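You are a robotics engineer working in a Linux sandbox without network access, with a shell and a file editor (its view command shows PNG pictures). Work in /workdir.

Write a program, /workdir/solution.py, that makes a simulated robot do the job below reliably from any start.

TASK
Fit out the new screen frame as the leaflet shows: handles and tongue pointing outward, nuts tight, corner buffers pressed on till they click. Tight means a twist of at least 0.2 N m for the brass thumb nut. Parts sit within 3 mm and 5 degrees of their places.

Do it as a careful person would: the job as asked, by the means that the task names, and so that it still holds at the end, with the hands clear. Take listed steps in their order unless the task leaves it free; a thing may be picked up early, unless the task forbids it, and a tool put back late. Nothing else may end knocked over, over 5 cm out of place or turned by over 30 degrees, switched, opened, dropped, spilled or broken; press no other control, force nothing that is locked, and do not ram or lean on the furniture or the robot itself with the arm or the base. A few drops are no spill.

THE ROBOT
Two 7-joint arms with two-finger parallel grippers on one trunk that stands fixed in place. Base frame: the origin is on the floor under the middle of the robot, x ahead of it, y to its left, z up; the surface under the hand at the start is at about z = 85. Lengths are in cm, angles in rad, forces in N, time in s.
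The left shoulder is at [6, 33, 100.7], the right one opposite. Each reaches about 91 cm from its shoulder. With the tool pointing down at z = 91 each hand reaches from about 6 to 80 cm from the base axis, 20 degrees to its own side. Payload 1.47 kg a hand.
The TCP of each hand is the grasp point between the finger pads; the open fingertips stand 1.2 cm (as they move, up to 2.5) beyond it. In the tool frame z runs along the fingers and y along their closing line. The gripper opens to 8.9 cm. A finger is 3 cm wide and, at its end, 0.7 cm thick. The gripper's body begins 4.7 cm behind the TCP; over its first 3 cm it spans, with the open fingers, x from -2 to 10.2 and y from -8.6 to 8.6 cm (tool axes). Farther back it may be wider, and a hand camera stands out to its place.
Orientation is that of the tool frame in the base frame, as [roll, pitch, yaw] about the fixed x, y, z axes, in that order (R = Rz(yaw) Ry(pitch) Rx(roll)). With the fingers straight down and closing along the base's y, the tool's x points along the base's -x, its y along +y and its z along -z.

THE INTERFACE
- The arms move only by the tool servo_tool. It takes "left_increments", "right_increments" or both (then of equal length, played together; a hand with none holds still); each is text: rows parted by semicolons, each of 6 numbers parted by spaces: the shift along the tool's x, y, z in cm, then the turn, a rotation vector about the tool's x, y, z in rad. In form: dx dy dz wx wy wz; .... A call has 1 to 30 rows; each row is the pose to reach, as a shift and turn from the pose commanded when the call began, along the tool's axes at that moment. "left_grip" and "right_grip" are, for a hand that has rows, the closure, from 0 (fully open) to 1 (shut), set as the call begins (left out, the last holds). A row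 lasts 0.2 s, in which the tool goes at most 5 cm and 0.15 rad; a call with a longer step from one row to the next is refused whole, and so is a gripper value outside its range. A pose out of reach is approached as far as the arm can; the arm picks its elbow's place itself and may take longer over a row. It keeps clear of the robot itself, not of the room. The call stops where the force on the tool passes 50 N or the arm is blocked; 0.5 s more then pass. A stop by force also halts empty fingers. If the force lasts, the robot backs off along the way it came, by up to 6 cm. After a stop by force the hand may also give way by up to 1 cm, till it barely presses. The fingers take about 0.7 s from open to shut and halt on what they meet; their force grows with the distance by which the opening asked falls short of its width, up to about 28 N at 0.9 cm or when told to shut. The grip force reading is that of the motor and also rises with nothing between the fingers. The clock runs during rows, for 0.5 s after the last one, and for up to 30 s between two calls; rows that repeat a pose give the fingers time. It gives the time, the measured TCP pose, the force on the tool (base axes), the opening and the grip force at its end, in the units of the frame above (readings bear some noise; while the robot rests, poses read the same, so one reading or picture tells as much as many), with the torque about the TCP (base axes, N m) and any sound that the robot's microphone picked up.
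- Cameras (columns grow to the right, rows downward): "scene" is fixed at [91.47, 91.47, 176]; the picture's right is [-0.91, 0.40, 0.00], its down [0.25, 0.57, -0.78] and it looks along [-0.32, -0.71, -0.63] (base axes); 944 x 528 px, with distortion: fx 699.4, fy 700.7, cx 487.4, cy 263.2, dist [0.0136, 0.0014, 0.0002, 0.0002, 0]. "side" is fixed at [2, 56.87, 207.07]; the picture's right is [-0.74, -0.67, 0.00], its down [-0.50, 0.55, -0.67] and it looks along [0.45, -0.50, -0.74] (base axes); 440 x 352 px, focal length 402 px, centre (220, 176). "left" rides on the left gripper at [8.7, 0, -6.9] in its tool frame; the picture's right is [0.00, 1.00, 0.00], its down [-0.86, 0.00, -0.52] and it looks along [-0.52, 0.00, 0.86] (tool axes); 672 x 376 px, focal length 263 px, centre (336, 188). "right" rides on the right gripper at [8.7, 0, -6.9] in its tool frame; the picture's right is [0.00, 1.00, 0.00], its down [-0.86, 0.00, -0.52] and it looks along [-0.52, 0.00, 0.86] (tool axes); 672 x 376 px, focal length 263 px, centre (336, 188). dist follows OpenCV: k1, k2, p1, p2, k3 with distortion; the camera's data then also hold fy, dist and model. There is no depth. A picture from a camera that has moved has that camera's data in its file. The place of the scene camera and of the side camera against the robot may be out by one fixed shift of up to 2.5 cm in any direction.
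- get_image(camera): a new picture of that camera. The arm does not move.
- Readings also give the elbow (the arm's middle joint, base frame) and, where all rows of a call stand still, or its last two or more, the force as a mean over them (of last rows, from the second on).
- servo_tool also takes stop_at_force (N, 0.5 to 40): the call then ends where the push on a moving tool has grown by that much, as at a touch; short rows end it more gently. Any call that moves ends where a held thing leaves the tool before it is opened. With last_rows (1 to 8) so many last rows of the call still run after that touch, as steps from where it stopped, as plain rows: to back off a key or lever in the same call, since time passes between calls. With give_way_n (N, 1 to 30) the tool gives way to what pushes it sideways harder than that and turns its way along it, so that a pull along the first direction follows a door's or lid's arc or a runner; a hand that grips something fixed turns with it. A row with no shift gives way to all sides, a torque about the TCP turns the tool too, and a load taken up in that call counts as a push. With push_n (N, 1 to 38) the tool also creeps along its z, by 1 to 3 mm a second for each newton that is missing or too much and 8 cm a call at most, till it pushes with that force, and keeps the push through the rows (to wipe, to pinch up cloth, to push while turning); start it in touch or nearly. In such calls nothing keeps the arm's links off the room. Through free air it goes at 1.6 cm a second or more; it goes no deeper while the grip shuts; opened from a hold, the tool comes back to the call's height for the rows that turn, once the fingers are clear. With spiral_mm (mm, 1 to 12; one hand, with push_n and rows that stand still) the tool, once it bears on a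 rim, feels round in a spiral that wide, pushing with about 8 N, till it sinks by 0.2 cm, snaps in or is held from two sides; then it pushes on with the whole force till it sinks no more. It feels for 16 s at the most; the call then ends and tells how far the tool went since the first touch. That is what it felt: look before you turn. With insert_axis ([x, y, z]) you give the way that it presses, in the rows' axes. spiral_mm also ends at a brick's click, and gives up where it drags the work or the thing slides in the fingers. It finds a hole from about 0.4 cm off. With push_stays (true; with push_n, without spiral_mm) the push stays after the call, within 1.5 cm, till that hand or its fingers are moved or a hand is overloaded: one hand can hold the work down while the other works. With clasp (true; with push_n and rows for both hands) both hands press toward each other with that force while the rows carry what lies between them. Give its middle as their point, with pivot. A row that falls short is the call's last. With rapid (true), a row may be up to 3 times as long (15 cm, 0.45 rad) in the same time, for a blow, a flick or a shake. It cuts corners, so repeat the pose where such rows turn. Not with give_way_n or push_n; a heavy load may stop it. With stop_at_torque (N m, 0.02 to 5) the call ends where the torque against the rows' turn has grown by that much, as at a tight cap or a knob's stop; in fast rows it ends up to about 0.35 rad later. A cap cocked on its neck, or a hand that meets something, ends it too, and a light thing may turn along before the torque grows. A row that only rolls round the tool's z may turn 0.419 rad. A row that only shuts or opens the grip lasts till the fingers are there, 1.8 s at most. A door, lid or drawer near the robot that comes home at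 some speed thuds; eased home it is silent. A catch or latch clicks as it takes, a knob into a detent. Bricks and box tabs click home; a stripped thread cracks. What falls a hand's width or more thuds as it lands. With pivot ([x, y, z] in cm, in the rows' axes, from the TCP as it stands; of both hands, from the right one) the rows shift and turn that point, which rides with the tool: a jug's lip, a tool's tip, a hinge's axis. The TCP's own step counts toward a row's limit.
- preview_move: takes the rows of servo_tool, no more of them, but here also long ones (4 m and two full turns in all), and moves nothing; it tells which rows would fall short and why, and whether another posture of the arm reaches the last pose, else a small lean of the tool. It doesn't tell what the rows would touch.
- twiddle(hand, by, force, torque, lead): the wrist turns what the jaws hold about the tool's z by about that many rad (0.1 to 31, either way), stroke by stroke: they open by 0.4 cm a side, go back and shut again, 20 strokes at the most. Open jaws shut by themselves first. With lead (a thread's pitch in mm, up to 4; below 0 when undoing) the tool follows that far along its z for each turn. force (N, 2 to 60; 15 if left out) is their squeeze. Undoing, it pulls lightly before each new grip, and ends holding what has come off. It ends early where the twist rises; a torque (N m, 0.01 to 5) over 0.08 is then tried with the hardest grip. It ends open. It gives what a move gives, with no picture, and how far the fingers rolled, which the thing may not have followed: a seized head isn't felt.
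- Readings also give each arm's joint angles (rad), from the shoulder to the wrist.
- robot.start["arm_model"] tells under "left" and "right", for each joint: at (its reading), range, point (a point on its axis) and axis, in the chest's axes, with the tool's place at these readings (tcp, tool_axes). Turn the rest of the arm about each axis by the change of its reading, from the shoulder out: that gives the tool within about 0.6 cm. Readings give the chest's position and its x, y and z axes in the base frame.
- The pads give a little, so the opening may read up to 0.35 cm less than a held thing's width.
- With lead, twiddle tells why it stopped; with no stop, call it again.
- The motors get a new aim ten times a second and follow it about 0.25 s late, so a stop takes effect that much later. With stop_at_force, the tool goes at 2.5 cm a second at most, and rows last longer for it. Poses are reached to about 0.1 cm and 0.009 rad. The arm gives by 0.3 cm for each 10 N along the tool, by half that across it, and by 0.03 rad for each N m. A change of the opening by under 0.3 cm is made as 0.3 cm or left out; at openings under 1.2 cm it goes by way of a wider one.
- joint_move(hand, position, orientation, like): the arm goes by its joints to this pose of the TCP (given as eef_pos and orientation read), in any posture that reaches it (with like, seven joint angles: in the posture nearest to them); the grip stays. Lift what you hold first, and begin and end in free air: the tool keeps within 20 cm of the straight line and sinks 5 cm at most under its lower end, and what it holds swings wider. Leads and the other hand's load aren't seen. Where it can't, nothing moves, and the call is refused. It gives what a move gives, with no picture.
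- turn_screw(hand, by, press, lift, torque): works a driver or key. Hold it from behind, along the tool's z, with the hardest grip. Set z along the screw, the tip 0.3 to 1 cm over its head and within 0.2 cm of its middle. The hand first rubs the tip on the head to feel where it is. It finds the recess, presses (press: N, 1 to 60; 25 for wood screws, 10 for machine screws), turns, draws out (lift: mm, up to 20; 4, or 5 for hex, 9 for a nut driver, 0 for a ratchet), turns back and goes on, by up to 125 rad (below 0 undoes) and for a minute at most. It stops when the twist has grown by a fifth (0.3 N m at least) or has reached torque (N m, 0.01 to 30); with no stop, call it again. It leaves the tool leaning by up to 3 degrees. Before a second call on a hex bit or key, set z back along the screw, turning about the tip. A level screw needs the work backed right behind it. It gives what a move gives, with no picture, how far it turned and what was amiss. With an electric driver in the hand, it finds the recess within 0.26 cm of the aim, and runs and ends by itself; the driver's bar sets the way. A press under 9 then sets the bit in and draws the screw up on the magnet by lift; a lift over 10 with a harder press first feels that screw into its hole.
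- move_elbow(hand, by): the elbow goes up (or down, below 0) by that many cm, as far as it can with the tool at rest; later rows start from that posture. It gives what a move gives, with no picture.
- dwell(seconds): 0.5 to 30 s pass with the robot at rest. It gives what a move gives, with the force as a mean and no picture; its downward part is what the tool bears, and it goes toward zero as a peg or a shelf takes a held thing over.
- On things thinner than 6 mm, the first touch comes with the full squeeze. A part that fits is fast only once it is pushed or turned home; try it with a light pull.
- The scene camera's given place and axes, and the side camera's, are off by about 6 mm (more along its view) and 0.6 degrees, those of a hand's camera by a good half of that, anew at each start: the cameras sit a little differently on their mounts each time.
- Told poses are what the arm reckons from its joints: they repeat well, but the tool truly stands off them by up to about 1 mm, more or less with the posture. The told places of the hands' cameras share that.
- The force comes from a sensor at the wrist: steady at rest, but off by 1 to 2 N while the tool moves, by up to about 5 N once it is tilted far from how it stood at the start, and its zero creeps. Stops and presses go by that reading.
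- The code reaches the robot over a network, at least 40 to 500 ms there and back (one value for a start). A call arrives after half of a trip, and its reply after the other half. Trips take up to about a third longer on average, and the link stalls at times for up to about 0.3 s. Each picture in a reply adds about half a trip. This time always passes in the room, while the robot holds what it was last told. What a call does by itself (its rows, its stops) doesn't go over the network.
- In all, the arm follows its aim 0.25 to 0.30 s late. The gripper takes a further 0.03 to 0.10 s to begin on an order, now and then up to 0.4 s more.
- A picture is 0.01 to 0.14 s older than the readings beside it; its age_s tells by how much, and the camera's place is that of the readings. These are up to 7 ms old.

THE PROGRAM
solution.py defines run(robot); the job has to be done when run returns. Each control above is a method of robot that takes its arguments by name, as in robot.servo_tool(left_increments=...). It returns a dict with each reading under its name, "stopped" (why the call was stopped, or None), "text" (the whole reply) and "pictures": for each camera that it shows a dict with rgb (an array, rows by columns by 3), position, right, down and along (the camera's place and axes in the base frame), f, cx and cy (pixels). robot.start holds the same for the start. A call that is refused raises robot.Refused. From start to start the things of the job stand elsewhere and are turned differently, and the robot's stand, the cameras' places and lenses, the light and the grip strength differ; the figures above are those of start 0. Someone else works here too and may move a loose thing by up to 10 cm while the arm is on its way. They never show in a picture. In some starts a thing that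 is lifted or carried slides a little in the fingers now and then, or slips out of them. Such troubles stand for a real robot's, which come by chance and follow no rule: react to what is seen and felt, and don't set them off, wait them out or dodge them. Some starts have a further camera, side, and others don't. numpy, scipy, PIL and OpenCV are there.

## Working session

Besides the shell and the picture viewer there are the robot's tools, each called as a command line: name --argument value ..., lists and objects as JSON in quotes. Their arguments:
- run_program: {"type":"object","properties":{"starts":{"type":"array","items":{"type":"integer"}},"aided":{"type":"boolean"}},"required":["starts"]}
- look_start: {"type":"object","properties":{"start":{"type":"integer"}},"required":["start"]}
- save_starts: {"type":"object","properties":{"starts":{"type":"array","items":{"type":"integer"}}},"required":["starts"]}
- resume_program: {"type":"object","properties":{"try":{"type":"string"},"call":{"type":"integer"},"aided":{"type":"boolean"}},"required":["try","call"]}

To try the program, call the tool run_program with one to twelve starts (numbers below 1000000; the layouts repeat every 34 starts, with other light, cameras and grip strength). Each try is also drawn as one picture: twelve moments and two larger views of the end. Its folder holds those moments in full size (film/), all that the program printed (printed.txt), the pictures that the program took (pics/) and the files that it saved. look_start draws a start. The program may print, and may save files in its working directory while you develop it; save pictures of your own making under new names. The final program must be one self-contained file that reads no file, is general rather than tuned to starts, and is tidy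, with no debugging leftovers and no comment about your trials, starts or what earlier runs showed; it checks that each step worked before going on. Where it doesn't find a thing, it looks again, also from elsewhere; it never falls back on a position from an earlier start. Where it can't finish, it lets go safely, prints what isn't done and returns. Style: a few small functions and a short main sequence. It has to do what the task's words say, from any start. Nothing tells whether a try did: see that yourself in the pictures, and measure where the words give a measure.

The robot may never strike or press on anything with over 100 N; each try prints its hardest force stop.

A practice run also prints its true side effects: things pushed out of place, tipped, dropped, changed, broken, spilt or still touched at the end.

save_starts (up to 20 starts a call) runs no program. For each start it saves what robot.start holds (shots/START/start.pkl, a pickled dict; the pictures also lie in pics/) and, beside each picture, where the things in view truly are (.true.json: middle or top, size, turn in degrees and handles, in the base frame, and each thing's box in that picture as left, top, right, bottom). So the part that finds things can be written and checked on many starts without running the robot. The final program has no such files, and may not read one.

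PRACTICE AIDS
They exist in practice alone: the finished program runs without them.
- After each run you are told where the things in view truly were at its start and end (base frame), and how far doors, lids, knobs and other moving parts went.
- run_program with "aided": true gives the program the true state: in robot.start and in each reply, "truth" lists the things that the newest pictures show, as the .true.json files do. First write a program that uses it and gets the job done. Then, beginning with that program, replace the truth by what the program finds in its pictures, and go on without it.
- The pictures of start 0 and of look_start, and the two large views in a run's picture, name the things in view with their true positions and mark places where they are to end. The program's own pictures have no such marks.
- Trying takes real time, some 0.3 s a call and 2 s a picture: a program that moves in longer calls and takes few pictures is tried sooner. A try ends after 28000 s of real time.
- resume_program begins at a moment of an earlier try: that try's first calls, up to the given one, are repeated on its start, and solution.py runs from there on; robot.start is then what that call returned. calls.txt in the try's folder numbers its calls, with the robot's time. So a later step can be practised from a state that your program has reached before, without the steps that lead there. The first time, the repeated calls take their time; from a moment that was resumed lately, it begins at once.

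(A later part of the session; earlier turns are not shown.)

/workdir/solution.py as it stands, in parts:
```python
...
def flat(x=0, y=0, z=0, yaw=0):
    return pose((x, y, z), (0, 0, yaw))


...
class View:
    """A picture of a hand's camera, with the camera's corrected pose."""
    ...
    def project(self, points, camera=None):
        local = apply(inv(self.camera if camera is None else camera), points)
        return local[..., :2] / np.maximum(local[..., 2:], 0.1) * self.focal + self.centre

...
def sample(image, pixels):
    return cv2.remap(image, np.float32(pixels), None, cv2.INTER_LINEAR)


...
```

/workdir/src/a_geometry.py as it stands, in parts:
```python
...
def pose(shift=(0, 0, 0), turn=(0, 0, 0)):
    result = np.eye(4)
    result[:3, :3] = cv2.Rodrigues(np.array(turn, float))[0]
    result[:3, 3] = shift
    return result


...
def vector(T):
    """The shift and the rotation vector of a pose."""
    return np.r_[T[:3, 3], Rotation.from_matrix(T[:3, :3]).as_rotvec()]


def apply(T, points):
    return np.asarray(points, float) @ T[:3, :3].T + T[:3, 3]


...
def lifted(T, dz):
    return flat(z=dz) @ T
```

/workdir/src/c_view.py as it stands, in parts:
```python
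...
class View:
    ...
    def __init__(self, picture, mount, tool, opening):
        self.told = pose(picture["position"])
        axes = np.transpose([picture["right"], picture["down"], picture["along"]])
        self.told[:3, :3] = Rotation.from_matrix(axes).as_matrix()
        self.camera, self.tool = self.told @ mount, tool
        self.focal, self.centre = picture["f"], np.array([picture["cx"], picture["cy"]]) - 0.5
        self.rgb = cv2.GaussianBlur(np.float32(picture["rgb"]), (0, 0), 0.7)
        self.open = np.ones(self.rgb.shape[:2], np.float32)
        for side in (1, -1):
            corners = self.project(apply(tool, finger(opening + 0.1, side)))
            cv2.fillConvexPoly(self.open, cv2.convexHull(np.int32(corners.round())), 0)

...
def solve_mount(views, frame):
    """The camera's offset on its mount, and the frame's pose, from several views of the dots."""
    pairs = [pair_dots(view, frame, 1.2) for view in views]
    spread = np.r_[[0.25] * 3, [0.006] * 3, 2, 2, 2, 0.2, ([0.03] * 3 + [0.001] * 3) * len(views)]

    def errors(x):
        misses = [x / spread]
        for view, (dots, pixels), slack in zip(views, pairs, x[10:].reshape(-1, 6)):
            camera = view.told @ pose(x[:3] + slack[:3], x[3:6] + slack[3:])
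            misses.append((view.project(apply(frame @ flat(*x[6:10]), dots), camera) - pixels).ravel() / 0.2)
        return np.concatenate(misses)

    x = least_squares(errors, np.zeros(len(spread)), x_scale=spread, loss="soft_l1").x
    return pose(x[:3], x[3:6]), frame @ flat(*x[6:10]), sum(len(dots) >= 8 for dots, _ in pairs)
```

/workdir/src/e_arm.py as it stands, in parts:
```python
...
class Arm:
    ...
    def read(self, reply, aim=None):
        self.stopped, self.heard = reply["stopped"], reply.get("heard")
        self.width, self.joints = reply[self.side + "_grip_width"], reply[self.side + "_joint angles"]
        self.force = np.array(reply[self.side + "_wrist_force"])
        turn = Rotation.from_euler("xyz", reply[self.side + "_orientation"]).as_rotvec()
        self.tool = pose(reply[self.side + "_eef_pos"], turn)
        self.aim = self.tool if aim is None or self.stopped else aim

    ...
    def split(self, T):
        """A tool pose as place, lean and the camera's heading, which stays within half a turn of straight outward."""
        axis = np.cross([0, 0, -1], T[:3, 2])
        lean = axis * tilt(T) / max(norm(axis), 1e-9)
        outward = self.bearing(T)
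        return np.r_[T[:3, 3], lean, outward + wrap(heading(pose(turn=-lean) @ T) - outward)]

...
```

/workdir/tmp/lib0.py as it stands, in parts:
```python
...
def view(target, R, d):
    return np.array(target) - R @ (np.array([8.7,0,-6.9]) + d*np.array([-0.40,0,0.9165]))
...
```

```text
    50.0 r servo<move<run               p [65.5  -0.19 96.47] e [ 0.05 -0.05  0.02] r 0.003 f [ 0.2 -0.1 -0.2] mz 0.00 w 0.00 q3 0.3 q7 0.1  
   [v011_r_run]
    54.5 r servo<move<run               p [62.57  3.3  97.42] e [-0.02  0.   -0.03] r 0.002 f [-0.5  0.  -0.2] mz 0.01 w 0.00 q3 -0.2 q7 2.3  
   [v012_r_run]
CAL right [-0.134 -0.292  0.561  0.002 -0.002 -0.003] [67.471  1.007 86.512  0.     0.     0.004] 4
    58.3 r servo<move<run               p [ 59.02 -25.26 102.23] e [-0.02 -0.02 -0.08] r 0.001 f [-0.3  0.1 -0.4] mz -0.03 w 0.00 q3 -0.3 q7 0.1  
   [v013_r_run]
    60.0 r servo<move<run               p [ 49.02 -25.55 102.29] e [-0.06 -0.03 -0.02] r 0.003 f [-0.4 -0.3 -0.1] mz -0.01 w 0.00 q3 -0.2 q7 0.1  
   [v014_r_run]
    63.2 r servo<move<run               p [ 60.92 -25.01  98.8 ] e [-0.02 -0.05  0.  ] r 0.005 f [-0.2  0.  -0.2] mz -0.03 w 0.00 q3 -0.1 q7 1.5  
   [v015_r_run]
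    66.0 r park<run<<module>            p [ 39.99 -40.04 111.01] e [-0.01 -0.04  0.01] r 0.007 f [ 0.3 -0.1  0.2] mz 0.00 w 0.00 q3 -0.0 q7 0.0

start 21: the program ran to its end; ended at 69 s after 35 calls; force stops 0; side effects: none; picture: runs/016_start21/film.png
truly, at the start (base frame, cm): screen handle middle [74.0, 32.5, 87.6], turned -90.0 degrees; screen handle middle [74.0, 22.2, 87.6], turned -90.0 degrees; register tongue middle [75.8, -25.0, 86.8], turned 180.0 degrees; brass thumb nut middle [67.0, -19.0, 87.0], turned -90.0 degrees; brass thumb nut middle [67.0, -25.0, 87.0], turned -90.0 degrees; brass thumb nut middle [67.0, -31.0, 87.0], turned -90.0 degrees; corner buffer middle [61.0, 34.5, 87.8], turned -90.0 degrees; corner buffer middle [61.0, -19.0, 87.8], turned -90.0 degrees; corner buffer middle [61.0, -25.0, 87.8], turned -90.0 degrees; corner buffer middle [61.0, -31.0, 87.8], turned -90.0 degrees; front panel of the first station middle [42.7, -68.2, 85.0], its own corners [[38.8, -52.5, 85.0], [38.4, -82.5, 85.0], [49.0, -84.9, 85.0], [50.2, -53.1, 85.0]], 100% lying open; first near wing screw middle [18.8, -69.6, 87.5], turned to 0.0 degrees (shut 0.0, open 180.0); first near register stop middle [19.2, -69.6, 84.3], slid to 0.0 (shut -4.0, open 4.0); small squeegee middle [53.7, 57.0, 88.4], turned -90.0 degrees; middle panel of the first station middle [58.9, -69.7, 85.0], its own corners [[55.0, -54.2, 85.0], [54.7, -84.0, 85.0], [65.1, -86.0, 85.0], [66.4, -55.0, 85.0]], 100% lying open
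truly, at the end (base frame, cm): screen handle middle [74.0, 32.5, 87.6], turned -90.0 degrees; screen handle middle [74.0, 22.2, 87.6], turned -90.0 degrees; register tongue middle [75.8, -25.0, 86.8], turned 180.0 degrees; brass thumb nut middle [67.0, -19.0, 87.0], turned -90.0 degrees; brass thumb nut middle [67.0, -25.0, 87.0], turned -90.0 degrees; brass thumb nut middle [67.0, -31.0, 87.0], turned -90.0 degrees; corner buffer middle [61.0, 34.5, 87.8], turned -90.0 degrees; corner buffer middle [61.0, -19.0, 87.8], turned -90.0 degrees; corner buffer middle [61.0, -25.0, 87.8], turned -90.0 degrees; corner buffer middle [61.0, -31.0, 87.8], turned -90.0 degrees; small squeegee middle [53.7, 57.0, 88.4], turned -90.0 degrees; front panel of the first station middle [42.7, -68.2, 85.0], its own corners [[38.8, -52.5, 85.0], [38.4, -82.5, 85.0], [49.0, -84.9, 85.0], [50.2, -53.1, 85.0]], 100% lying open; first near wing screw middle [18.8, -69.6, 87.5], turned to 0.0 degrees (shut 0.0, open 180.0); middle panel of the first station middle [58.9, -69.7, 85.0], its own corners [[55.0, -54.2, 85.0], [54.7, -84.0, 85.0], [65.1, -86.0, 85.0], [66.4, -55.0, 85.0]], 100% lying open; sample screen middle [72.5, 57.0, 86.3], turned -90.0 degrees; first near register stop middle [19.2, -69.6, 84.3], slid to 0.0 (shut -4.0, open 4.0)
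truly, parts that move: first near wing screw turns from 0 (shut) to 180 (open) degrees: 0 at the start, 0 to 0 on the way, 0 at the end; first near register stop slides from -40 (shut) to 40 (open) mm: 0 at the start, 0 to 0 on the way, 0 at the end
1.65 96.54] e [-0.   -0.06  0.1 ] r 0.004 f [-0.2  0.   0.3] mz -0.01 w 0.00 q3 0.3 q7 0.1  
   [v004_l_run]
    25.9 l servo<move<run               p [67.22  6.   97.48] e [-0.02  0.01  0.03] r 0.004 f [-0.2  0.   0.6] mz 0.01 w 0.00 q3 0.9 q7 -2.0  
   [v005_l_run]
CAL left [-0.046  0.151  0.173 -0.007 -0.     0.   ] [67.438  0.971 86.445  0.     0.    -0.001] 4
    31.1 l servo<move<run               p [ 59.29  26.08 102.04] e [0.02 0.08 0.02] r 0.001 f [-0.3 -0.1  0.6] mz 0.01 w 0.00 q3 0.6 q7 -0.2  
    31.9 l servo<move<run               p [ 58.88  26.92 102.32] e [-0.01 -0.03  0.08] r 0.005 f [-0.2 -0.2  0.4] mz 0.00 w 0.00 q3 0.6 q7 -0.1  
   [v006_l_run]
    33.3 l servo<move<run               p [ 48.87  27.11 102.18] e [-0.05 -0.04 -0.06] r 0.004 f [-0.3  0.   0. ] mz 0.00 w 0.00 q3 0.5 q7 -0.3  
   [v007_l_run]
    36.4 l servo<move<run               p [60.83 26.76 98.78] e [0.03 0.03 0.05] r 0.004 f [-0.2  0.   0.4] mz -0.01 w 0.00 q3 1.1 q7 1.4  
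   [v008_l_run]
    38.8 l park<run<<module>            p [ 39.99  39.98 111.07] e [-0.01 -0.02  0.07] r 0.004 f [ 0.   0.1 -0.1] mz 0.00 w 0.00 q3 -0.0 q7 0.0  
    43.0 r servo<move<run               p [62.26 -2.34 96.86] e [ 0.06 -0.11 -0.01] r 0.005 f [-0.2  0.8  1.1] mz -0.08 w 0.00 q3 0.3 q7 0.1  
   [v009_r_run]
    48.1 r servo<move<run               p [67.3  -4.38 97.46] e [-0.04  0.04  0.01] r 0.003 f [-0.5  1.3  1.2] mz -0.06 w 0.00 q3 0.8 q7 -2.1  
   [v010_r_run]
    52.5 r servo<move<run               p [65.95 -0.15 96.44] e [-0.01  0.02 -0.  ] r 0.005 f [-0.3 -0.1  0.4] mz -0.02 w 0.00 q3 0.3 q7 0.1  
   [v011_r_run]
    57.0 r servo<move<run               p [63.13  3.31 97.47] e [0.01 0.03 0.02] r 0.004 f [ 0.2 -0.3 -0.4] mz 0.00 w 0.00 q3 -0.2 q7 2.3  
   [v012_r_run]
CAL right [-0.128 -0.002 -0.03  -0.005  0.003  0.   ] [67.501  1.017 86.421  0.     0.     0.   ] 4
    60.9 r servo<move<run               p [ 58.96 -25.18 102.22] e [-0.01  0.06  0.  ] r 0.002 f [0.  0.2 0.3] mz -0.04 w 0.00 q3 -0.3 q7 0.1  
   [v013_r_run]
    62.4 r servo<move<run               p [ 48.97 -25.47 102.29] e [-0.04  0.    0.07] r 0.005 f [0.2 0.5 0.4] mz -0.04 w 0.00 q3 -0.2 q7 0.1  
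   [v014_r_run]
    65.7 r servo<move<run               p [ 60.82 -24.92  98.7 ] e [-0.05  0.04 -0.01] r 0.004 f [-0.1  0.4  0.5] mz -0.05 w 0.00 q3 -0.0 q7 1.5  
   [v015_r_run]
    68.5 r park<run<<module>            p [ 39.95 -39.97 111.09] e [-0.05  0.03  0.09] r 0.004 f [ 0.2  0.3 -0.4] mz -0.01 w 0.00 q3 -0.0 q7 0.0

start 22: the program ran to its end; ended at 72 s after 35 calls; force stops 0; side effects: none; picture: runs/016_start22/film.png
truly, at the start (base frame, cm): screen handle middle [74.0, 32.5, 87.6], turned -90.0 degrees; screen handle middle [74.0, 22.2, 87.6], turned -90.0 degrees; register tongue middle [75.8, -25.0, 86.8], turned 180.0 degrees; brass thumb nut middle [67.0, -19.0, 87.0], turned -90.0 degrees; brass thumb nut middle [67.0, -25.0, 87.0], turned -90.0 degrees; brass thumb nut middle [67.0, -31.0, 87.0], turned -90.0 degrees; corner buffer middle [61.0, 34.5, 87.8], turned -90.0 degrees; corner buffer middle [61.0, -19.0, 87.8], turned -90.0 degrees; corner buffer middle [61.0, -25.0, 87.8], turned -90.0 degrees; corner buffer middle [61.0, -31.0, 87.8], turned -90.0 degrees
truly, at the end (base frame, cm): screen handle middle [74.0, 32.5, 87.6], turned -90.0 degrees; screen handle middle [74.0, 22.2, 87.6], turned -90.0 degrees; register tongue middle [75.8, -25.0, 86.8], turned 180.0 degrees; brass thumb nut middle [67.0, -19.0, 87.0], turned -90.0 degrees; brass thumb nut middle [67.0, -25.0, 87.0], turned -90.0 degrees; brass thumb nut middle [67.0, -31.0, 87.0], turned -90.0 degrees; corner buffer middle [61.0, 34.5, 87.8], turned -90.0 degrees; corner buffer middle [61.0, -19.0, 87.8], turned -90.0 degrees; corner buffer middle [61.0, -25.0, 87.8], turned -90.0 degrees; corner buffer middle [61.0, -31.0, 87.8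], turned -90.0 degrees; small squeegee middle [53.7, 57.0, 88.4], turned -90.0 degrees; front panel of the first station middle [42.7, -68.2, 85.0], its own corners [[38.8, -52.5, 85.0], [38.4, -82.5, 85.0], [49.0, -84.9, 85.0], [50.2, -53.1, 85.0]], 100% lying open; first near wing screw middle [18.8, -69.6, 87.5], turned to 0.0 degrees (shut 0.0, open 180.0); middle panel of the first station middle [58.9, -69.7, 85.0], its own corners [[55.0, -54.2, 85.0], [54.7, -84.0, 85.0], [65.1, -86.0, 85.0], [66.4, -55.0, 85.0]], 100% lying open; sample screen middle [72.5, 57.0, 86.3], turned -90.0 degrees; first near register stop middle [19.2, -69.6, 84.3], slid to 0.0 (shut -4.0, open 4.0)
truly, parts that move: first near register stop slides from -40 (shut) to 40 (open) mm: 0 at the start, 0 to 0 on the way, 0 at the end; first near wing screw turns from 0 (shut) to 180 (open) degrees: 0 at the start, 0 to 0 on the way, 0 at the end
 2.   95.69] e [-0.03  0.02  0.04] r 0.003 f [ 0.1  0.1 -0.1] mz 0.00 w 0.00 q3 0.3 q7 0.1  
   [v004_l_run]
    27.0 l servo<move<run               p [66.99  6.26 96.69] e [-0.06 -0.01  0.03] r 0.002 f [ 0.3  0.1 -0.2] mz -0.02 w 0.00 q3 0.9 q7 -2.0  
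   [v005_l_run]
CAL left [ 0.06   0.049 -0.528  0.002  0.001 -0.   ] [67.516  1.013 86.391  0.     0.    -0.003] 4
    32.4 l servo<move<run               p [ 59.32  26.11 101.91] e [-0.06  0.06 -0.03] r 0.002 f [ 0.3 -0.3  0. ] mz 0.01 w 0.00 q3 0.6 q7 -0.2  
    33.3 l servo<move<run               p [ 58.95  27.04 102.19] e [-0.06  0.05  0.  ] r 0.002 f [ 0.2  0.1 -0.1] mz 0.00 w 0.00 q3 0.6 q7 -0.1  
   [v006_l_run]
    35.0 l servo<move<run               p [ 48.95  27.17 102.21] e [-0.08 -0.03  0.02] r 0.002 f [ 0.2 -0.1  0.2] mz 0.01 w 0.00 q3 0.5 q7 -0.3  
   [v007_l_run]
    38.2 l servo<move<run               p [60.92 26.81 98.72] e [0.   0.04 0.04] r 0.003 f [ 0.1 -0.2  0.2] mz 0.02 w 0.00 q3 1.1 q7 1.4  
   [v008_l_run]
    41.0 l park<run<<module>            p [ 39.92  40.02 111.06] e [-0.08  0.02  0.06] r 0.001 f [ 0.  -0.2 -0.1] mz 0.00 w 0.00 q3 -0.0 q7 0.0  
    45.3 r servo<move<run               p [62.03 -2.07 96.12] e [-0.01 -0.1   0.04] r 0.005 f [-0.8  0.3 -0.2] mz -0.09 w 0.00 q3 0.3 q7 0.1  
   [v009_r_run]
    50.8 r servo<move<run               p [67.15 -4.11 96.6 ] e [-0.04  0.03 -0.06] r 0.003 f [-0.1  0.4  0.1] mz -0.01 w 0.00 q3 0.8 q7 -2.1  
   [v010_r_run]
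    55.4 r servo<move<run               p [65.8   0.11 95.7 ] e [0.01 0.   0.05] r 0.005 f [0.  0.1 0. ] mz -0.02 w 0.00 q3 0.3 q7 0.1  
   [v011_r_run]
    59.9 r servo<move<run               p [62.87  3.55 96.68] e [-0.06  0.    0.02] r 0.002 f [0.  0.  0.2] mz -0.02 w 0.00 q3 -0.2 q7 2.3  
   [v012_r_run]
CAL right [ 0.288  0.078 -0.009  0.004  0.002 -0.006] [67.612  0.957 86.552  0.     0.    -0.005] 4
    63.8 r servo<move<run               p [ 58.89 -25.3  102.34] e [-0.06 -0.01 -0.01] r 0.004 f [-0.5  0.1 -0.2] mz -0.06 w 0.00 q3 -0.3 q7 0.0  
   [v013_r_run]
    65.5 r servo<move<run               p [ 48.98 -25.43 102.28] e [-0.01  0.05 -0.07] r 0.004 f [-0.2  0.4  0. ] mz -0.05 w 0.00 q3 -0.2 q7 0.1  
   [v014_r_run]
    68.9 r servo<move<run               p [ 60.84 -24.97  98.79] e [-0.01  0.04 -0.05] r 0.004 f [-0.4  0.3 -0.1] mz -0.06 w 0.00 q3 -0.0 q7 1.5  
   [v015_r_run]
    71.8 r park<run<<module>            p [ 40.03 -40.03 111.01] e [ 0.03 -0.03  0.01] r 0.003 f [0.1 0.3 0. ] mz 0.01 w 0.00 q3 -0.0 q7 0.0

start 23: the program ran to its end; ended at 75 s after 35 calls; force stops 0; side effects: none; picture: runs/016_start23/film.png
truly, at the start (base frame, cm): screen handle middle [74.0, 32.5, 87.6], turned -90.0 degrees; screen handle middle [74.0, 22.2, 87.6], turned -90.0 degrees; register tongue middle [75.8, -25.0, 86.8], turned 180.0 degrees; brass thumb nut middle [67.0, -19.0, 87.0], turned -90.0 degrees; brass thumb nut middle [67.0, -25.0, 87.0], turned -90.0 degrees; brass thumb nut middle [67.0, -31.0, 87.0], turned -90.0 degrees; corner buffer middle [61.0, 34.5, 87.8], turned -90.0 degrees; corner buffer middle [61.0, -19.0, 87.8], turned -90.0 degrees; corner buffer middle [61.0, -25.0, 87.8], turned -90.0 degrees; corner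 buffer middle [61.0, -31.0, 87.8], turned -90.0 degrees; front panel of the first station middle [42.7, -68.2, 85.0], its own corners [[38.8, -52.5, 85.0], [38.4, -82.5, 85.0], [49.0, -84.9, 85.0], [50.2, -53.1, 85.0]], 100% lying open; first near register stop middle [19.2, -69.6, 84.3], slid to 0.0 (shut -4.0, open 4.0); middle panel of the first station middle [58.9, -69.7, 85.0], its own corners [[55.0, -54.2, 85.0], [54.7, -84.0, 85.0], [65.1, -86.0, 85.0], [66.4, -55.0, 85.0]], 100% lying open
truly, at the end (base frame, cm): screen handle middle [74.0, 32.5, 87.6], turned -90.0 degrees; screen handle middle [74.0, 22.2, 87.6], turned -90.0 degrees; register tongue middle [75.8, -25.0, 86.8], turned 180.0 degrees; brass thumb nut middle [67.0, -19.0, 87.0], turned -90.0 degrees; brass thumb nut middle [67.0, -25.0, 87.0], turned -90.0 degrees; brass thumb nut middle [67.0, -31.0, 87.0], turned -90.0 degrees; corner buffer middle [61.0, 34.5, 87.8], turned -90.0 degrees; corner buffer middle [61.0, -19.0, 87.8], turned -90.0 degrees; corner buffer middle [61.0, -25.0, 87.8], turned -90.0 degrees; corner buffer middle [61.0, -31.0, 87.8], turned -90.0 degrees; small squeegee middle [53.7, 57.0, 88.4], turned -90.0 degrees; front panel of the first station middle [42.7, -68.2, 85.0], its own corners [[38.8, -52.5, 85.0], [38.4, -82.5, 85.0], [49.0, -84.9, 85.0], [50.2, -53.1, 85.0]], 100% lying open; first near wing screw middle [18.8, -69.6, 87.5], turned to 0.0 degrees (shut 0.0, open 180.0); middle panel of the first station middle [58.9, -69.7, 85.0], its own corners [[55.0, -54.2, 85.0], [54.7, -84.0, 85.0], [65.1, -86.0, 85.0], [66.4, -55.0, 85.0]], 100% lying open; sample screen middle [72.5, 57.0, 86.3], turned -90.0 degrees; first near register stop middle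 [19.2, -69.6, 84.3], slid to 0.0 (shut -4.0, open 4.0)
truly, parts that move: first near register stop slides from -40 (shut) to 40 (open) mm: 0 at the start, 0 to 0 on the way, 0 at the end; first near wing screw turns from 0 (shut) to 180 (open) degrees: 0 at the start, 0 to 0 on the way, 0 at the end
 96.  ] e [ 0.02 -0.    0.04] r 0.005 f [0.2 0.  0. ] mz 0.00 w 0.00 q3 0.3 q7 0.1  
   [v004_l_run]
    27.9 l servo<move<run               p [67.1   6.03 97.01] e [-0.11 -0.08  0.04] r 0.006 f [-0.2 -0.2  0.4] mz 0.01 w 0.00 q3 0.9 q7 -2.0  
   [v005_l_run]
CAL left [ 0.015 -0.02  -0.255 -0.006  0.003  0.005] [67.543  0.918 86.381  0.     0.    -0.001] 4
    33.5 l servo<move<run               p [ 59.28  26.   101.99] e [-0.08  0.04  0.05] r 0.003 f [-0.1  0.3  0.1] mz -0.02 w 0.00 q3 0.6 q7 -0.2  
    34.6 l servo<move<run               p [ 58.94  26.91 102.2 ] e [-0.04  0.01  0.02] r 0.002 f [ 0.3  0.3 -0.3] mz -0.01 w 0.00 q3 0.6 q7 -0.1  
   [v006_l_run]
    36.5 l servo<move<run               p [ 48.98  27.07 102.2 ] e [-0.03 -0.03  0.02] r 0.004 f [ 0.   0.1 -0.2] mz -0.01 w 0.00 q3 0.5 q7 -0.3  
   [v007_l_run]
    39.9 l servo<move<run               p [60.87 26.73 98.72] e [-0.02  0.04  0.05] r 0.006 f [0.1 0.7 0. ] mz -0.03 w 0.00 q3 1.0 q7 1.4  
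   [v008_l_run]
    42.9 l park<run<<module>            p [ 39.95  39.97 111.09] e [-0.05 -0.03  0.09] r 0.006 f [ 0.1  0.1 -0.2] mz 0.01 w 0.00 q3 0.0 q7 0.0  
    46.5 r servo<move<run               p [62.27 -2.1  96.35] e [ 0.08  0.01 -0.04] r 0.005 f [ 0.6 -0.1  0.6] mz 0.00 w 0.00 q3 0.3 q7 0.1  
   [v009_r_run]
    51.1 r servo<move<run               p [67.36 -4.34 97.02] e [ 0.03 -0.05  0.05] r 0.008 f [ 0.1 -0.4 -0.1] mz 0.01 w 0.00 q3 0.8 q7 -2.1  
   [v010_r_run]
    56.0 r servo<move<run               p [65.96 -0.02 95.91] e [ 0.01  0.02 -0.05] r 0.002 f [-0.1  0.1 -0.1] mz -0.03 w 0.00 q3 0.3 q7 0.1  
   [v011_r_run]
    60.9 r servo<move<run               p [63.11  3.36 96.97] e [ 0.01 -0.05  0.  ] r 0.002 f [-0.2 -0.1  0.3] mz -0.04 w 0.00 q3 -0.2 q7 2.3  
   [v012_r_run]
CAL right [-0.258  0.01  -0.047 -0.008 -0.005 -0.004] [67.459  0.964 86.461  0.     0.     0.001] 4
    65.0 r servo<move<run               p [ 58.88 -25.25 102.29] e [-0.06  0.03  0.03] r 0.005 f [0.  0.  0.8] mz -0.04 w 0.00 q3 -0.3 q7 0.0  
   [v013_r_run]
    67.5 r servo<move<run               p [ 49.   -25.43 102.23] e [ 0.02  0.09 -0.03] r 0.003 f [0.  0.1 0. ] mz -0.04 w 0.00 q3 -0.2 q7 0.1  
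   [v014_r_run]
    71.8 r servo<move<run               p [ 60.83 -24.96  98.73] e [-0.01  0.04 -0.02] r 0.003 f [-0.2  0.   0.1] mz -0.04 w 0.00 q3 -0.0 q7 1.5  
   [v015_r_run]
    74.8 r park<run<<module>            p [ 39.88 -40.06 111.05] e [-0.12 -0.06  0.05] r 0.007 f [ 0.1  0.  -0.1] mz -0.02 w 0.00 q3 -0.0 q7 -0.0
```

```bash
cd /workdir; cat > tmp/mont.py <<'E'
import sys,pickle,cv2,numpy as np
def load(f):
    if f.endswith('.pkl'):
        d=pickle.load(open(f,'rb')); return d.get('pic',d)['rgb'][:,:,::-1]
    return cv2.imread(f)
def sheet(ims,cols,out):
    h=max(i.shape[0] for i in ims);w=max(i.shape[1] for i in ims)
    ims=[np.pad(i,((0,h-i.shape[0]),(0,w-i.shape[1]),(0,0))) for i in ims]
    while len(ims)%cols: ims.append(ims[0]*0)
    cv2.imwrite(out,np.vstack([np.hstack(ims[i:i+cols]) for i in range(0,len(ims),cols)]))
if __name__=='__main__':
    out,cols,sc=sys.argv[1],int(sys.argv[2]),float(sys.argv[3])
    ims=[]
    for f in sys.argv[4:]:
        im=cv2.resize(load(f),None,fx=sc,fy=sc,interpolation=cv2.INTER_CUBIC if sc>1 else cv2.INTER_AREA)
        cv2.putText(im,'/'.join(f.split('/')[-2:])[4:-4],(3,14),0,0.5,(0,255,255),1)
        ims.append(im)
    sheet(ims,cols,out)
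E
python3 tmp/mont.py tmp/a.png 3 0.8 runs/016_start12/v0{06,07,08,13,14,15}*.pkl runs/016_start{13,15,18}/v006*.pkl runs/016_start{13,15,18}/v013*.pkl
```

```text
(no output)
```

View /workdir/tmp/a.png

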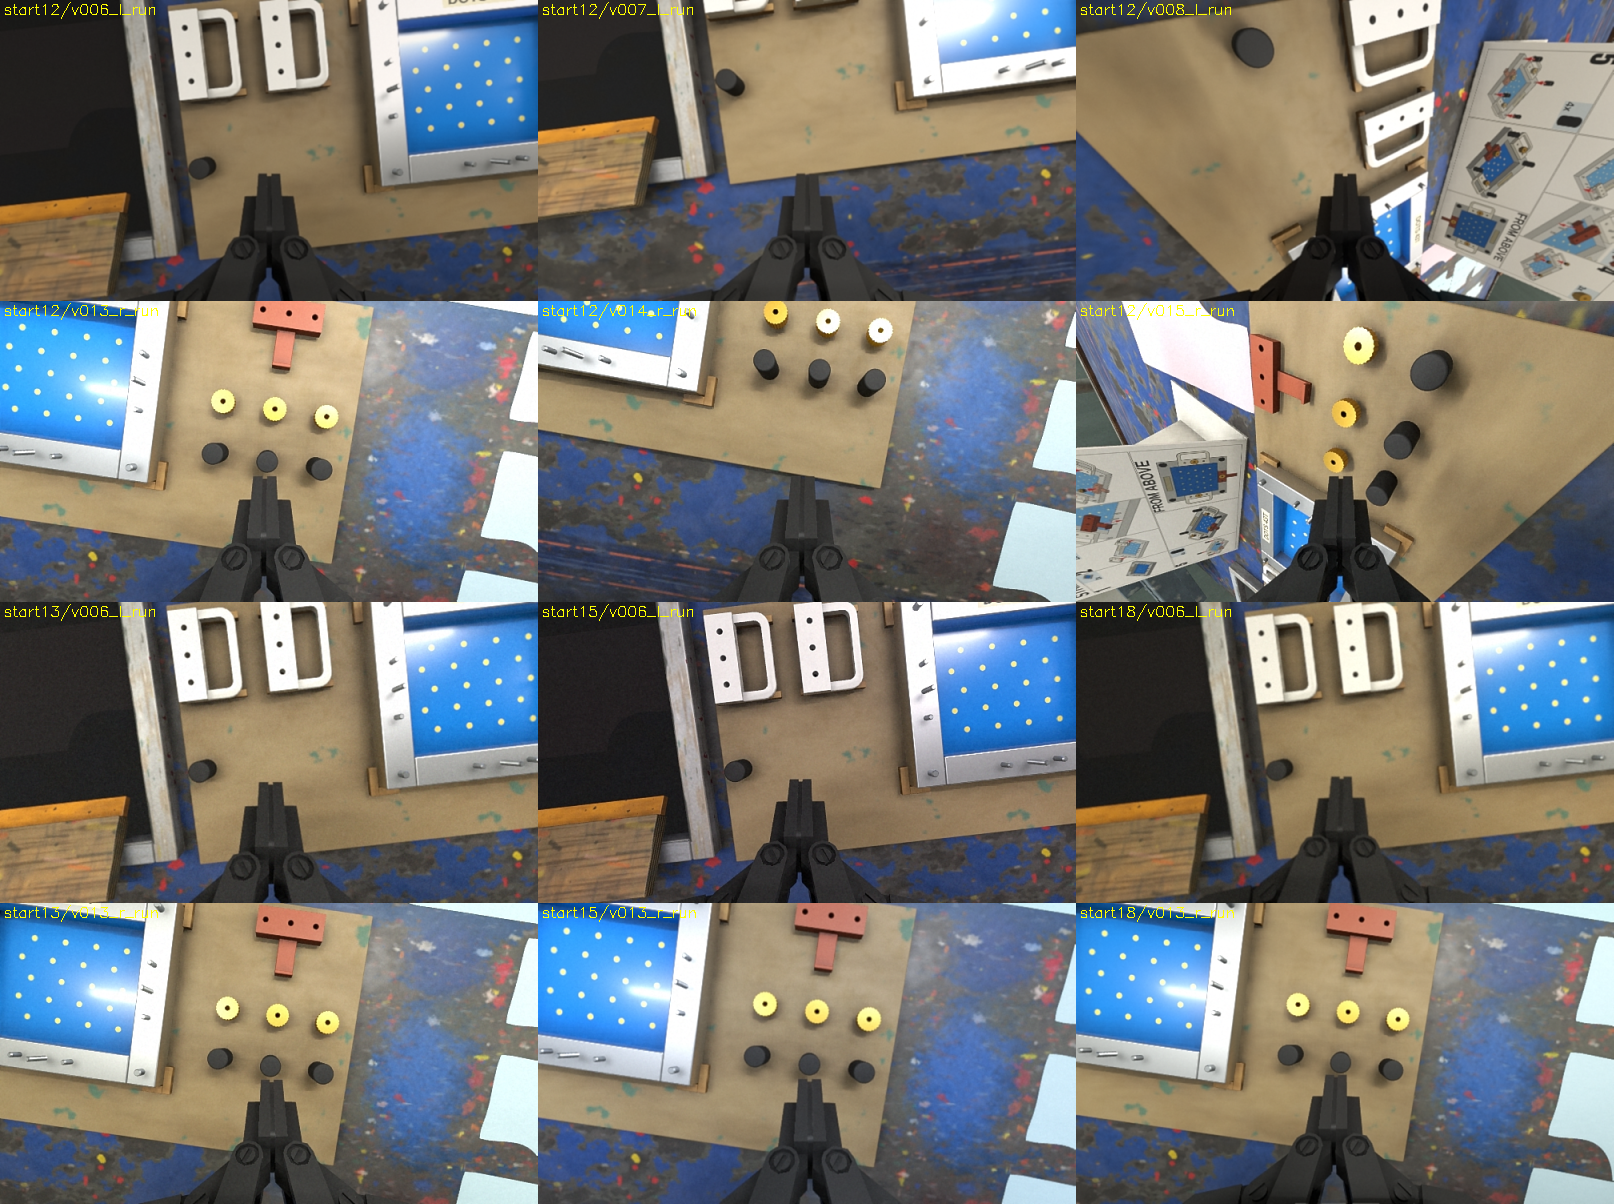

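```bash
cd /workdir; cat > tmp/data.py <<'E'
import sys,glob,pickle,numpy as np
def load(f,S):
    d=pickle.load(open(f,'rb'))
    if 'pic' in d:
        v=S.View(d['pic'],d['mount'],d['tool'],d['w']); v.raw=d['pic']['rgb']; v.frame=d['frame']; v.w=d['w']; v.truth=d.get('truth')
    else:
        T=np.eye(4); T[:3,:3]=d['R']; T[:3,3]=d['p']; v=S.View(d,np.eye(4),T,d.get('w',8.9)); v.raw=d['rgb']; v.frame=S.flat(67.5,1,86.35); v.w=d.get('w',8.9); v.truth=d.get('truth')
    v.name='/'.join(f.split('/')[-2:])[:-4]
    return v
E
cat > tmp/t.py <<'E'
import sys; sys.path[:0]=['/workdir','/workdir/tmp']
import solution as S; from solution import *; from data import *
P={'board':[(56,22,86.2),(64,25,86.2),(55,-25,86.2),(72,-32,86.2),(72,-18,86.2),(64,-22,86.2)],
'nut':[(67+a,y+b,87.8) for y in(-19,-25,-31) for a,b in((.8,0),(-.8,0),(0,.8))],
'tongue':[(78,-23.5,87.4),(78,-26.5,87.4),(74,-25,86.6)],'handle':[(72.5,24.2,88.2),(75.5,34.5,88.2),(74,19,87.9)],'buffer':[(61,y,89) for y in(34.5,-19,-25,-31)],'table':[(60,-42,85),(70,-44,85),(65,-40,85)]}
D={k:[] for k in P}
for f in sorted(glob.glob('runs/016_start*/v0*.pkl')+glob.glob('runs/015_start*/*0.pkl')):
    if '016' in f and f.split('/')[-1][1:4] not in('006','007','008','013','014','015'): continue
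    v=load(f,S)
    for k,p in P.items():
        uv=v.project(np.array(p))[None]; ok=sample(cv2.erode(v.open,np.ones((9,9))),uv)[0]>.99
        D[k]+=list(sample(v.rgb,uv)[0][ok])
for k,c in D.items():
    c=np.array(c)+1; q=lambda a:np.percentile(a,[0.5,5,50,95,99.5]).round(2)
    print(k,len(c),'max',q(c.max(1)),'min',q(c.min(1)),'\n   G/R',q(c[:,1]/c[:,0]),'B/G',q(c[:,2]/c[:,1]))
E
python3 tmp/t.py
```

```text
board 277 max [ 93.22 106.92 144.79 185.24 204.26] min [ 58.19  68.77  97.21 126.56 140.91] 
   G/R [0.78 0.83 0.88 0.92 0.94] B/G [0.69 0.71 0.76 0.82 0.83]
nut 539 max [ 68.49  80.11 224.82 255.88 256.  ] min [ 14.15  20.51  79.4  247.42 255.86] 
   G/R [0.66 0.74 0.83 1.   1.01] B/G [0.26 0.32 0.43 0.99 1.  ]
tongue 104 max [137.9  149.22 173.24 215.5  247.3 ] min [ 45.92  53.29  79.66 109.62 129.72] 
   G/R [0.47 0.5  0.56 0.64 0.65] B/G [0.66 0.7  0.79 0.88 0.9 ]
handle 96 max [183.47 201.15 240.45 255.8  255.93] min [180.33 193.28 228.51 255.38 255.64] 
   G/R [0.96 0.98 1.   1.05 1.06] B/G [0.93 0.95 1.   1.02 1.03]
buffer 172 max [29.09 36.72 58.87 77.69 80.94] min [28.52 35.61 55.33 74.46 79.68] 
   G/R [0.92 0.97 1.01 1.07 1.09] B/G [0.92 0.95 1.   1.07 1.08]
table 128 max [ 91.97  99.2  137.15 179.23 191.24] min [ 42.14  51.03  81.08 119.61 135.41] 
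   G/R [1.   1.08 1.23 1.61 1.73] B/G [1.09 1.13 1.33 1.69 1.76]
```

```bash
cd /workdir; cat > src/b_things.py <<'E'

# ---------------------------------------------------------------- the things

TABLE_Z = 85
TABLE, BOARD, FRAME_TOP, PLATE_TOP = -1.35, -0.15, 2.25, 3.45  # heights above the mesh
DOTS = np.array([(2.435 * row, (-1) ** row * y, 0)
                 for row in range(-2, 3) for y in (-6.44, -2.6, 1.245, 5.1)])
DOWN = np.diag([1., -1, -1, 1])  # fingers down, camera toward +x
FINGER = [(0, 0.7), (0.75, 0.8), (1.5, 1), (2.25, 1.25), (3, 1.5), (4.2, 2.4), (6, 3.8)]  # from tip, thickness


def fingertip(opening):
    """How far the fingertips stand beyond the TCP."""
    return np.sqrt(5.5 ** 2 - (opening / 2 - 0.9) ** 2) - 3


def finger(opening, side):
    """Points on one finger, in the tool's axes."""
    return np.array([(x, side * (opening / 2 + y), fingertip(opening) - back) for back, thick in FINGER
                     for y in (0, thick) for x in np.linspace(-1.5, 1.5, 5)])


class Shape:
    """A thing made of upright blocks (x, y, half length, half width, height); with round, of one cylinder."""

    def __init__(self, name, blocks, holes=(), bore=0, round=False):
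        self.name, self.blocks, self.holes, self.bore, self.round = name, np.array(blocks), holes, bore, round
        self.radius, self.height = blocks[0][2] * round, blocks[0][4]

    def gap(self, points):
        """How far points in its own axes lie beside or above it; below zero inside."""
        out = abs(points[..., None, :2] - self.blocks[:, :2]) - self.blocks[:, 2:4] + self.radius
        beside = norm(np.maximum(out, 0), axis=-1) + np.minimum(out.max(-1), 0) - self.radius
        return np.maximum(beside, points[..., 2:] - self.blocks[:, 4]).min(-1)

    def rims(self):
        """Rows of x, y, height, outward x, outward y and 1 for a hole, along all its rims."""
        rows = [(self.bore * np.cos(a), y + self.bore * np.sin(a), self.height, -np.cos(a), -np.sin(a), 1)
                for y in self.holes for a in np.arange(16) * np.pi / 8]
        if self.round:
            return np.array(rows + [(self.radius * np.cos(a), self.radius * np.sin(a), self.height,
                                     np.cos(a), np.sin(a), 0) for a in np.arange(36) * np.pi / 18])
        for (x, y, long, wide, height), side in product(self.blocks, (1, -1)):
            rows += [(x + side * long, y + t, height, side, 0, 0) for t in np.arange(0.3 - wide, wide - 0.2, 0.5)]
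            rows += [(x + t, y + side * wide, height, 0, side, 0) for t in np.arange(0.3 - long, long - 0.2, 0.5)]
        rows = np.array(rows)
        return rows[(rows[:, 5] > 0) | (self.gap(rows[:, :3] * [1, 1, 0] + 0.6 * rows[:, 3:] * [1, 1, 0]) > 0.5)]

    def edges(self, eye):
        """The edges that an eye sees: points, directions, and which of them outline the thing or a hole."""
        found = []
        rims = self.rims()
        outward, hole = rims[:, 3:] * [1, 1, 0], rims[:, 5] > 0
        for top in (1, 0):
            points = rims[:, :3] * [1, 1, top]
            face = (eye[2] > points[:, 2]) == top
            wall = (((eye - points) * outward).sum(1) > 0) & ~hole
            found.append(np.c_[points, np.cross(outward, [0, 0, 1]), face != wall][face | wall])
        if self.round and norm(eye[:2]) > 3 * self.radius:
            angles = np.arctan2(eye[1], eye[0]) + np.arccos(self.radius / norm(eye[:2])) * np.array([1, -1])
            found.append([(self.radius * np.cos(a), self.radius * np.sin(a), z, 0, 0, 1, 1)
                          for a in angles for z in np.arange(0.4, self.height - 0.3, 0.4)])
        found = np.vstack(found)
        return found[:, :3], found[:, 3:6], found[:, 6] > 0


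HANDLE = Shape("handle", [(0, 0, 1.6, 5, 1.2), (5.17, 0, 0.43, 3.6, 0.9), (3, 4.57, 1.4, 0.43, 0.9),
                          (3, -4.57, 1.4, 0.43, 0.9)], (-3, 0, 3), 0.35)
TONGUE = Shape("tongue", [(0, 0, 1.6, 4, 1.2), (3.8, 0, 2.2, 1.05, 0.4)], (-3, 0, 3), 0.35)
NUT = Shape("nut", [(0, 0, 1.3, 1.3, 1.6)], (0,), 0.28, round=True)
BUFFER = Shape("buffer", [(0, 0, 1.2, 1.2, 3.2)], round=True)
E
cat > src/d_parts.py <<'E'

def likeness(view, shape):
    """How much each pixel has the part's colour, from 0 to 1."""
    red, green, blue = cv2.split(view.rgb + 1)
    high, low = view.rgb.max(2) + 1, view.rgb.min(2) + 1
    tests = {HANDLE: [(low / high - 0.8) / 0.08, (low - 90) / 50],
             TONGUE: [(0.74 - green / red) / 0.07, (blue / green - 0.5) / 0.1],
             NUT: [np.maximum((0.66 - blue / green) / 0.1, (green - 220) / 20), (green / red - 0.58) / 0.07],
             BUFFER: [(100 - high) / 20, (low / high - 0.68) / 0.1]}[shape]
    return np.clip(np.minimum(*tests), 0, 1) * view.open


def colour_peaks(view, shape, level):
    """Poses on the plane z = 0 of level, at which the picture has the part's colour and form."""
    cell = 0.25
    grid = np.stack(np.meshgrid(np.arange(-28, 15, cell), np.arange(-46, 46, cell), [0]), -1)[:, :, 0]
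    colour = likeness(view, shape)
    plan = np.min([sample(colour, view.project(apply(lifted(level, z), grid)))
                   for z in [shape.height] + [0.2] * shape.round], 0)
    patch = np.stack(np.meshgrid(*[np.arange(-8, 8.1, cell)] * 2, [0]), -1)[:, :, 0]
    yaws, scores = np.arange(1 if shape.round else 36) * np.pi / 18, []
    for yaw in yaws:
        gap = shape.gap(apply(flat(z=-9, yaw=-yaw), patch))
        inside, around = gap < 0, (gap > 0.3) & (gap < 1)
        scores.append(cv2.filter2D(plan, -1, inside / inside.sum() - around / around.sum()))
    best = np.max(scores, 0)
    peaks = np.argwhere((best > 0.35) & (best == cv2.dilate(best, np.ones((11, 11)))))
    return [level @ flat(*grid[row, column], yaws[np.argmax(scores, 0)[row, column]]) for row, column in peaks]


def match_edges(view, shape, T, reach):
    """Seek the part's edges within reach of where pose T puts them.

    Gives the edge points, their normals in the picture, the pixels found, how far off these lie (inf where
    no edge shows) and which points are on an outline.
    """
    points, directions, outline = shape.edges(apply(inv(T), view.camera[:3, 3]))
    pixels = view.project(apply(T, points))
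    along = view.project(apply(T, points + 0.1 * directions)) - pixels
    normals = along[:, ::-1] * [1, -1] / norm(along, axis=1, keepdims=True).clip(1e-6)
    reach = max(1.5, reach * view.focal / apply(inv(view.camera), T[:3, 3])[2])
    steps = np.arange(-reach - 1, reach + 1.1, 0.25)
    profile = sample(view.tone, pixels[:, None] + steps[:, None] * normals[:, None])
    slope = norm(profile[:, 6:] - profile[:, :-6], axis=2)
    crest = (slope[:, 1:-1] >= slope[:, 2:]) & (slope[:, 1:-1] > slope[:, :-2]) & (slope[:, 1:-1] > 0.45)
    merit = crest * np.sqrt(slope[:, 1:-1]) * np.exp(-(steps[4:-4] / reach) ** 2)
    offsets = steps[4:-4][merit.argmax(1)]
    shown = sample(view.open, pixels[:, None] + 2 * np.array([[-1], [1]]) * normals[:, None]).min(1) > 0.99
    found = pixels + offsets[:, None] * normals
    return [a[shown] for a in (points, normals, found, np.where(merit.max(1) > 0, abs(offsets), np.inf), outline)]


def fit(view, shape, guess, spread, reach=0.5):
    """Fit a part's edges to the picture near a guess. Gives its pose and the share of its outline that matches."""
    x = np.zeros(6)
    for narrowing in (1, 0.6, 0.4, 0.25, 0.15):
        points, normals, found, off, _ = match_edges(view, shape, guess @ pose(x[:3], x[3:]), reach * narrowing)
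        if np.isfinite(off).sum() < 12:
            return guess, 0

        def errors(x):
            miss = ((view.project(apply(guess @ pose(x[:3], x[3:]), points)) - found) * normals).sum(1)
            miss = miss[np.isfinite(off)] / (0.5 + 2 * narrowing)
            return np.r_[np.sign(miss) * np.sqrt(np.log1p(miss ** 2)), x / spread]

        x = least_squares(errors, x, x_scale=spread, max_nfev=12).x
    T = guess @ pose(x[:3], x[3:])
    *_, off, outline = match_edges(view, shape, T, 0)
    return T, (off[outline] <= 1.1).sum() / max(outline.sum(), 25)

E
python3 - <<'E'
s=open('/workdir/src/c_view.py').read()
s=s.replace('''        self.open = np''','''        self.tone = np.sqrt(self.rgb)
        self.open = np''').replace("np.r_[[0.25] * 3, [0.006] * 3","np.r_[[0.5] * 3, [0.006] * 3")
open('/workdir/src/c_view.py','w').write(s)
E
cat src/a_geometry.py src/b_things.py src/c_view.py src/d_parts.py > tmp/vis.py
cat > tmp/t.py <<'E'
import sys,time; sys.path[:0]=['/workdir/tmp']
import vis as S; from vis import *; from data import *
np.set_printoptions(precision=2,suppress=True,linewidth=200)
TR={HANDLE:[(74,24.2,87,-np.pi/2),(74,34.5,87,-np.pi/2)],TONGUE:[(78,-25,86.2,np.pi)],NUT:[(67,y,86.2,0) for y in(-19,-25,-31)],BUFFER:[(61,y,86.2,0) for y in(34.5,-19,-25,-31)]}
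from collections import defaultdict
R=defaultdict(list); t0=time.time(); n=0
for f in sorted(glob.glob('runs/016_start1[2-7]/v0*.pkl')):
    k=f.split('/')[-1][1:4]
    if k not in('006','007','008','013','014','015'): continue
    v=load(f,S); n+=1
    off=v.frame@inv(flat(67.5,1,86.35))
    for sh in TR:
        for g in colour_peaks(v,sh,lifted(v.frame,BOARD+(0.4 if sh is HANDLE else 0))):
            T,q=fit(v,sh,g,np.array([1,1,.6,.01,.01,.2 if not sh.round else .01]))
            E=[vector(inv(flat(*t))@inv(off)@T) for t in TR[sh]]; i=np.argmin([norm(e[:2]) for e in E]); e=E[i]
            if norm(e[:2])<1.5: R[sh.name,k,i].append(np.r_[e[:3],e[5],q])
            else: R[sh.name,'false',0].append(np.r_[T[:3,3],int(k),q])
print((time.time()-t0)/n)
for k in sorted(R):
    a=np.array(R[k])
    if k[1]=='false': print(k,len(a),'\n',a[np.argsort(-a[:,4])][:6])
    else: print(k,len(a),a.mean(0),a.std(0),'qmin %.2f'%a[:,4].min())
E
python3 tmp/t.py
```

```text
1.6590958568784926
('buffer', '006', np.int64(0)) 6 [-0.09  0.23 -0.74 -0.    1.  ] [0.09 0.06 0.17 0.   0.  ] qmin 1.00
('buffer', '007', np.int64(0)) 6 [ 0.24  0.22 -0.79 -0.    0.98] [0.13 0.1  0.25 0.   0.04] qmin 0.88
('buffer', '008', np.int64(0)) 6 [ 0.02 -0.01 -0.36 -0.    1.  ] [0.11 0.03 0.11 0.   0.  ] qmin 1.00
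('buffer', '013', np.int64(1)) 6 [-0.18  0.15 -0.59 -0.    1.  ] [0.06 0.01 0.1  0.   0.  ] qmin 1.00
('buffer', '013', np.int64(2)) 6 [-0.13  0.02 -0.15  0.    1.  ] [0.07 0.03 0.06 0.   0.  ] qmin 1.00
('buffer', '013', np.int64(3)) 6 [-0.2  -0.17 -0.75  0.    1.  ] [0.07 0.06 0.12 0.   0.  ] qmin 1.00
('buffer', '014', np.int64(1)) 6 [ 0.13  0.27 -0.9   0.    1.  ] [0.09 0.03 0.12 0.   0.  ] qmin 1.00
('buffer', '014', np.int64(2)) 6 [ 0.1   0.07 -0.8  -0.    1.  ] [0.08 0.04 0.12 0.   0.  ] qmin 1.00
('buffer', '014', np.int64(3)) 6 [ 0.14 -0.15 -0.94  0.    1.  ] [0.09 0.07 0.16 0.   0.  ] qmin 1.00
('buffer', '015', np.int64(2)) 6 [-0.09  0.25 -0.59 -0.    1.  ] [0.08 0.03 0.08 0.   0.  ] qmin 1.00
('buffer', '015', np.int64(3)) 6 [-0.1   0.06 -0.57  0.    1.  ] [0.08 0.01 0.08 0.   0.01] qmin 0.97
('buffer', 'false', 0) 313 
 [[ 48.13  19.76  87.07   7.     0.66]
 [ 48.02  19.61  86.83   7.     0.64]
 [ 48.1   19.54  86.94   7.     0.64]
 [ 55.11  43.28  85.78   6.     0.64]
 [ 48.01  19.55  86.82   7.     0.62]
 [ 47.84 -12.38  86.28  14.     0.62]]
('handle', '006', np.int64(0)) 6 [-0.   -0.   -0.13 -0.    0.73] [0.03 0.09 0.08 0.   0.1 ] qmin 0.57
('handle', '006', np.int64(1)) 6 [ 0.   -0.07  0.04 -0.    0.79] [0.04 0.1  0.1  0.   0.12] qmin 0.61
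('handle', '008', np.int64(0)) 6 [ 0.06  0.08 -0.12  0.    0.91] [0.01 0.08 0.05 0.   0.04] qmin 0.84
('handle', '008', np.int64(1)) 6 [ 0.01  0.1  -0.15 -0.    0.84] [0.04 0.1  0.05 0.   0.11] qmin 0.66
('handle', 'false', 0) 319 
 [[76.41 -2.08 87.74 15.    0.76]
 [76.88 -1.68 87.15 15.    0.69]
 [77.63  3.36 87.03  8.    0.69]
 [76.9   3.88 87.33  8.    0.67]
 [77.06  3.78 86.97  8.    0.65]
 [77.29  0.51 86.66 15.    0.64]]
('nut', '013', np.int64(0)) 6 [-0.17 -0.05  0.35  0.    0.94] [0.06 0.06 0.13 0.   0.04] qmin 0.86
('nut', '013', np.int64(1)) 6 [-0.13  0.02  0.25  0.    0.98] [0.07 0.03 0.06 0.   0.02] qmin 0.94
('nut', '013', np.int64(2)) 6 [-0.16  0.07  0.29 -0.    0.94] [0.07 0.02 0.11 0.   0.03] qmin 0.90
('nut', '014', np.int64(0)) 6 [-0.27  0.02  0.2   0.    0.71] [0.09 0.06 0.15 0.   0.07] qmin 0.57
('nut', '014', np.int64(1)) 6 [-0.5   0.08  0.61  0.    0.74] [0.09 0.04 0.15 0.   0.02] qmin 0.71
('nut', '014', np.int64(2)) 6 [-0.57  0.27  0.73 -0.    0.74] [0.1  0.05 0.21 0.   0.03] qmin 0.71
('nut', '015', np.int64(0)) 6 [-0.22 -0.2   0.19 -0.    0.81] [0.09 0.07 0.08 0.   0.02] qmin 0.76
('nut', '015', np.int64(1)) 6 [-0.25 -0.15  0.24  0.    0.8 ] [0.08 0.07 0.09 0.   0.06] qmin 0.69
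('nut', '015', np.int64(2)) 6 [-0.25 -0.06  0.27 -0.    0.8 ] [0.05 0.04 0.07 0.   0.03] qmin 0.74
('nut', 'false', 0) 196 
 [[71.68 23.31 85.98  8.    0.43]
 [71.56 23.17 85.84  8.    0.43]
 [71.38 34.55 86.1   8.    0.42]
 [71.6  23.45 86.17  8.    0.41]
 [77.48 23.16 85.85  8.    0.41]
 [71.43 23.43 85.95  8.    0.41]]
('tongue', '013', np.int64(0)) 6 [ 0.03 -0.   -0.19  0.    0.89] [0.07 0.03 0.02 0.   0.12] qmin 0.71
('tongue', '015', np.int64(0)) 6 [ 0.1   0.05  0.04 -0.    0.87] [0.19 0.16 0.25 0.01 0.12] qmin 0.65
('tongue', 'false', 0) 6 
 [[ 76.09 -26.46  86.19  15.     0.38]
 [ 75.8  -26.45  86.71  15.     0.36]
 [ 75.57 -25.85  86.26  13.     0.3 ]
 [ 75.52 -25.79  86.56  13.     0.27]
 [ 75.66 -24.08  86.43  13.     0.26]
 [ 75.64 -23.69  86.64  13.     0.24]]
```

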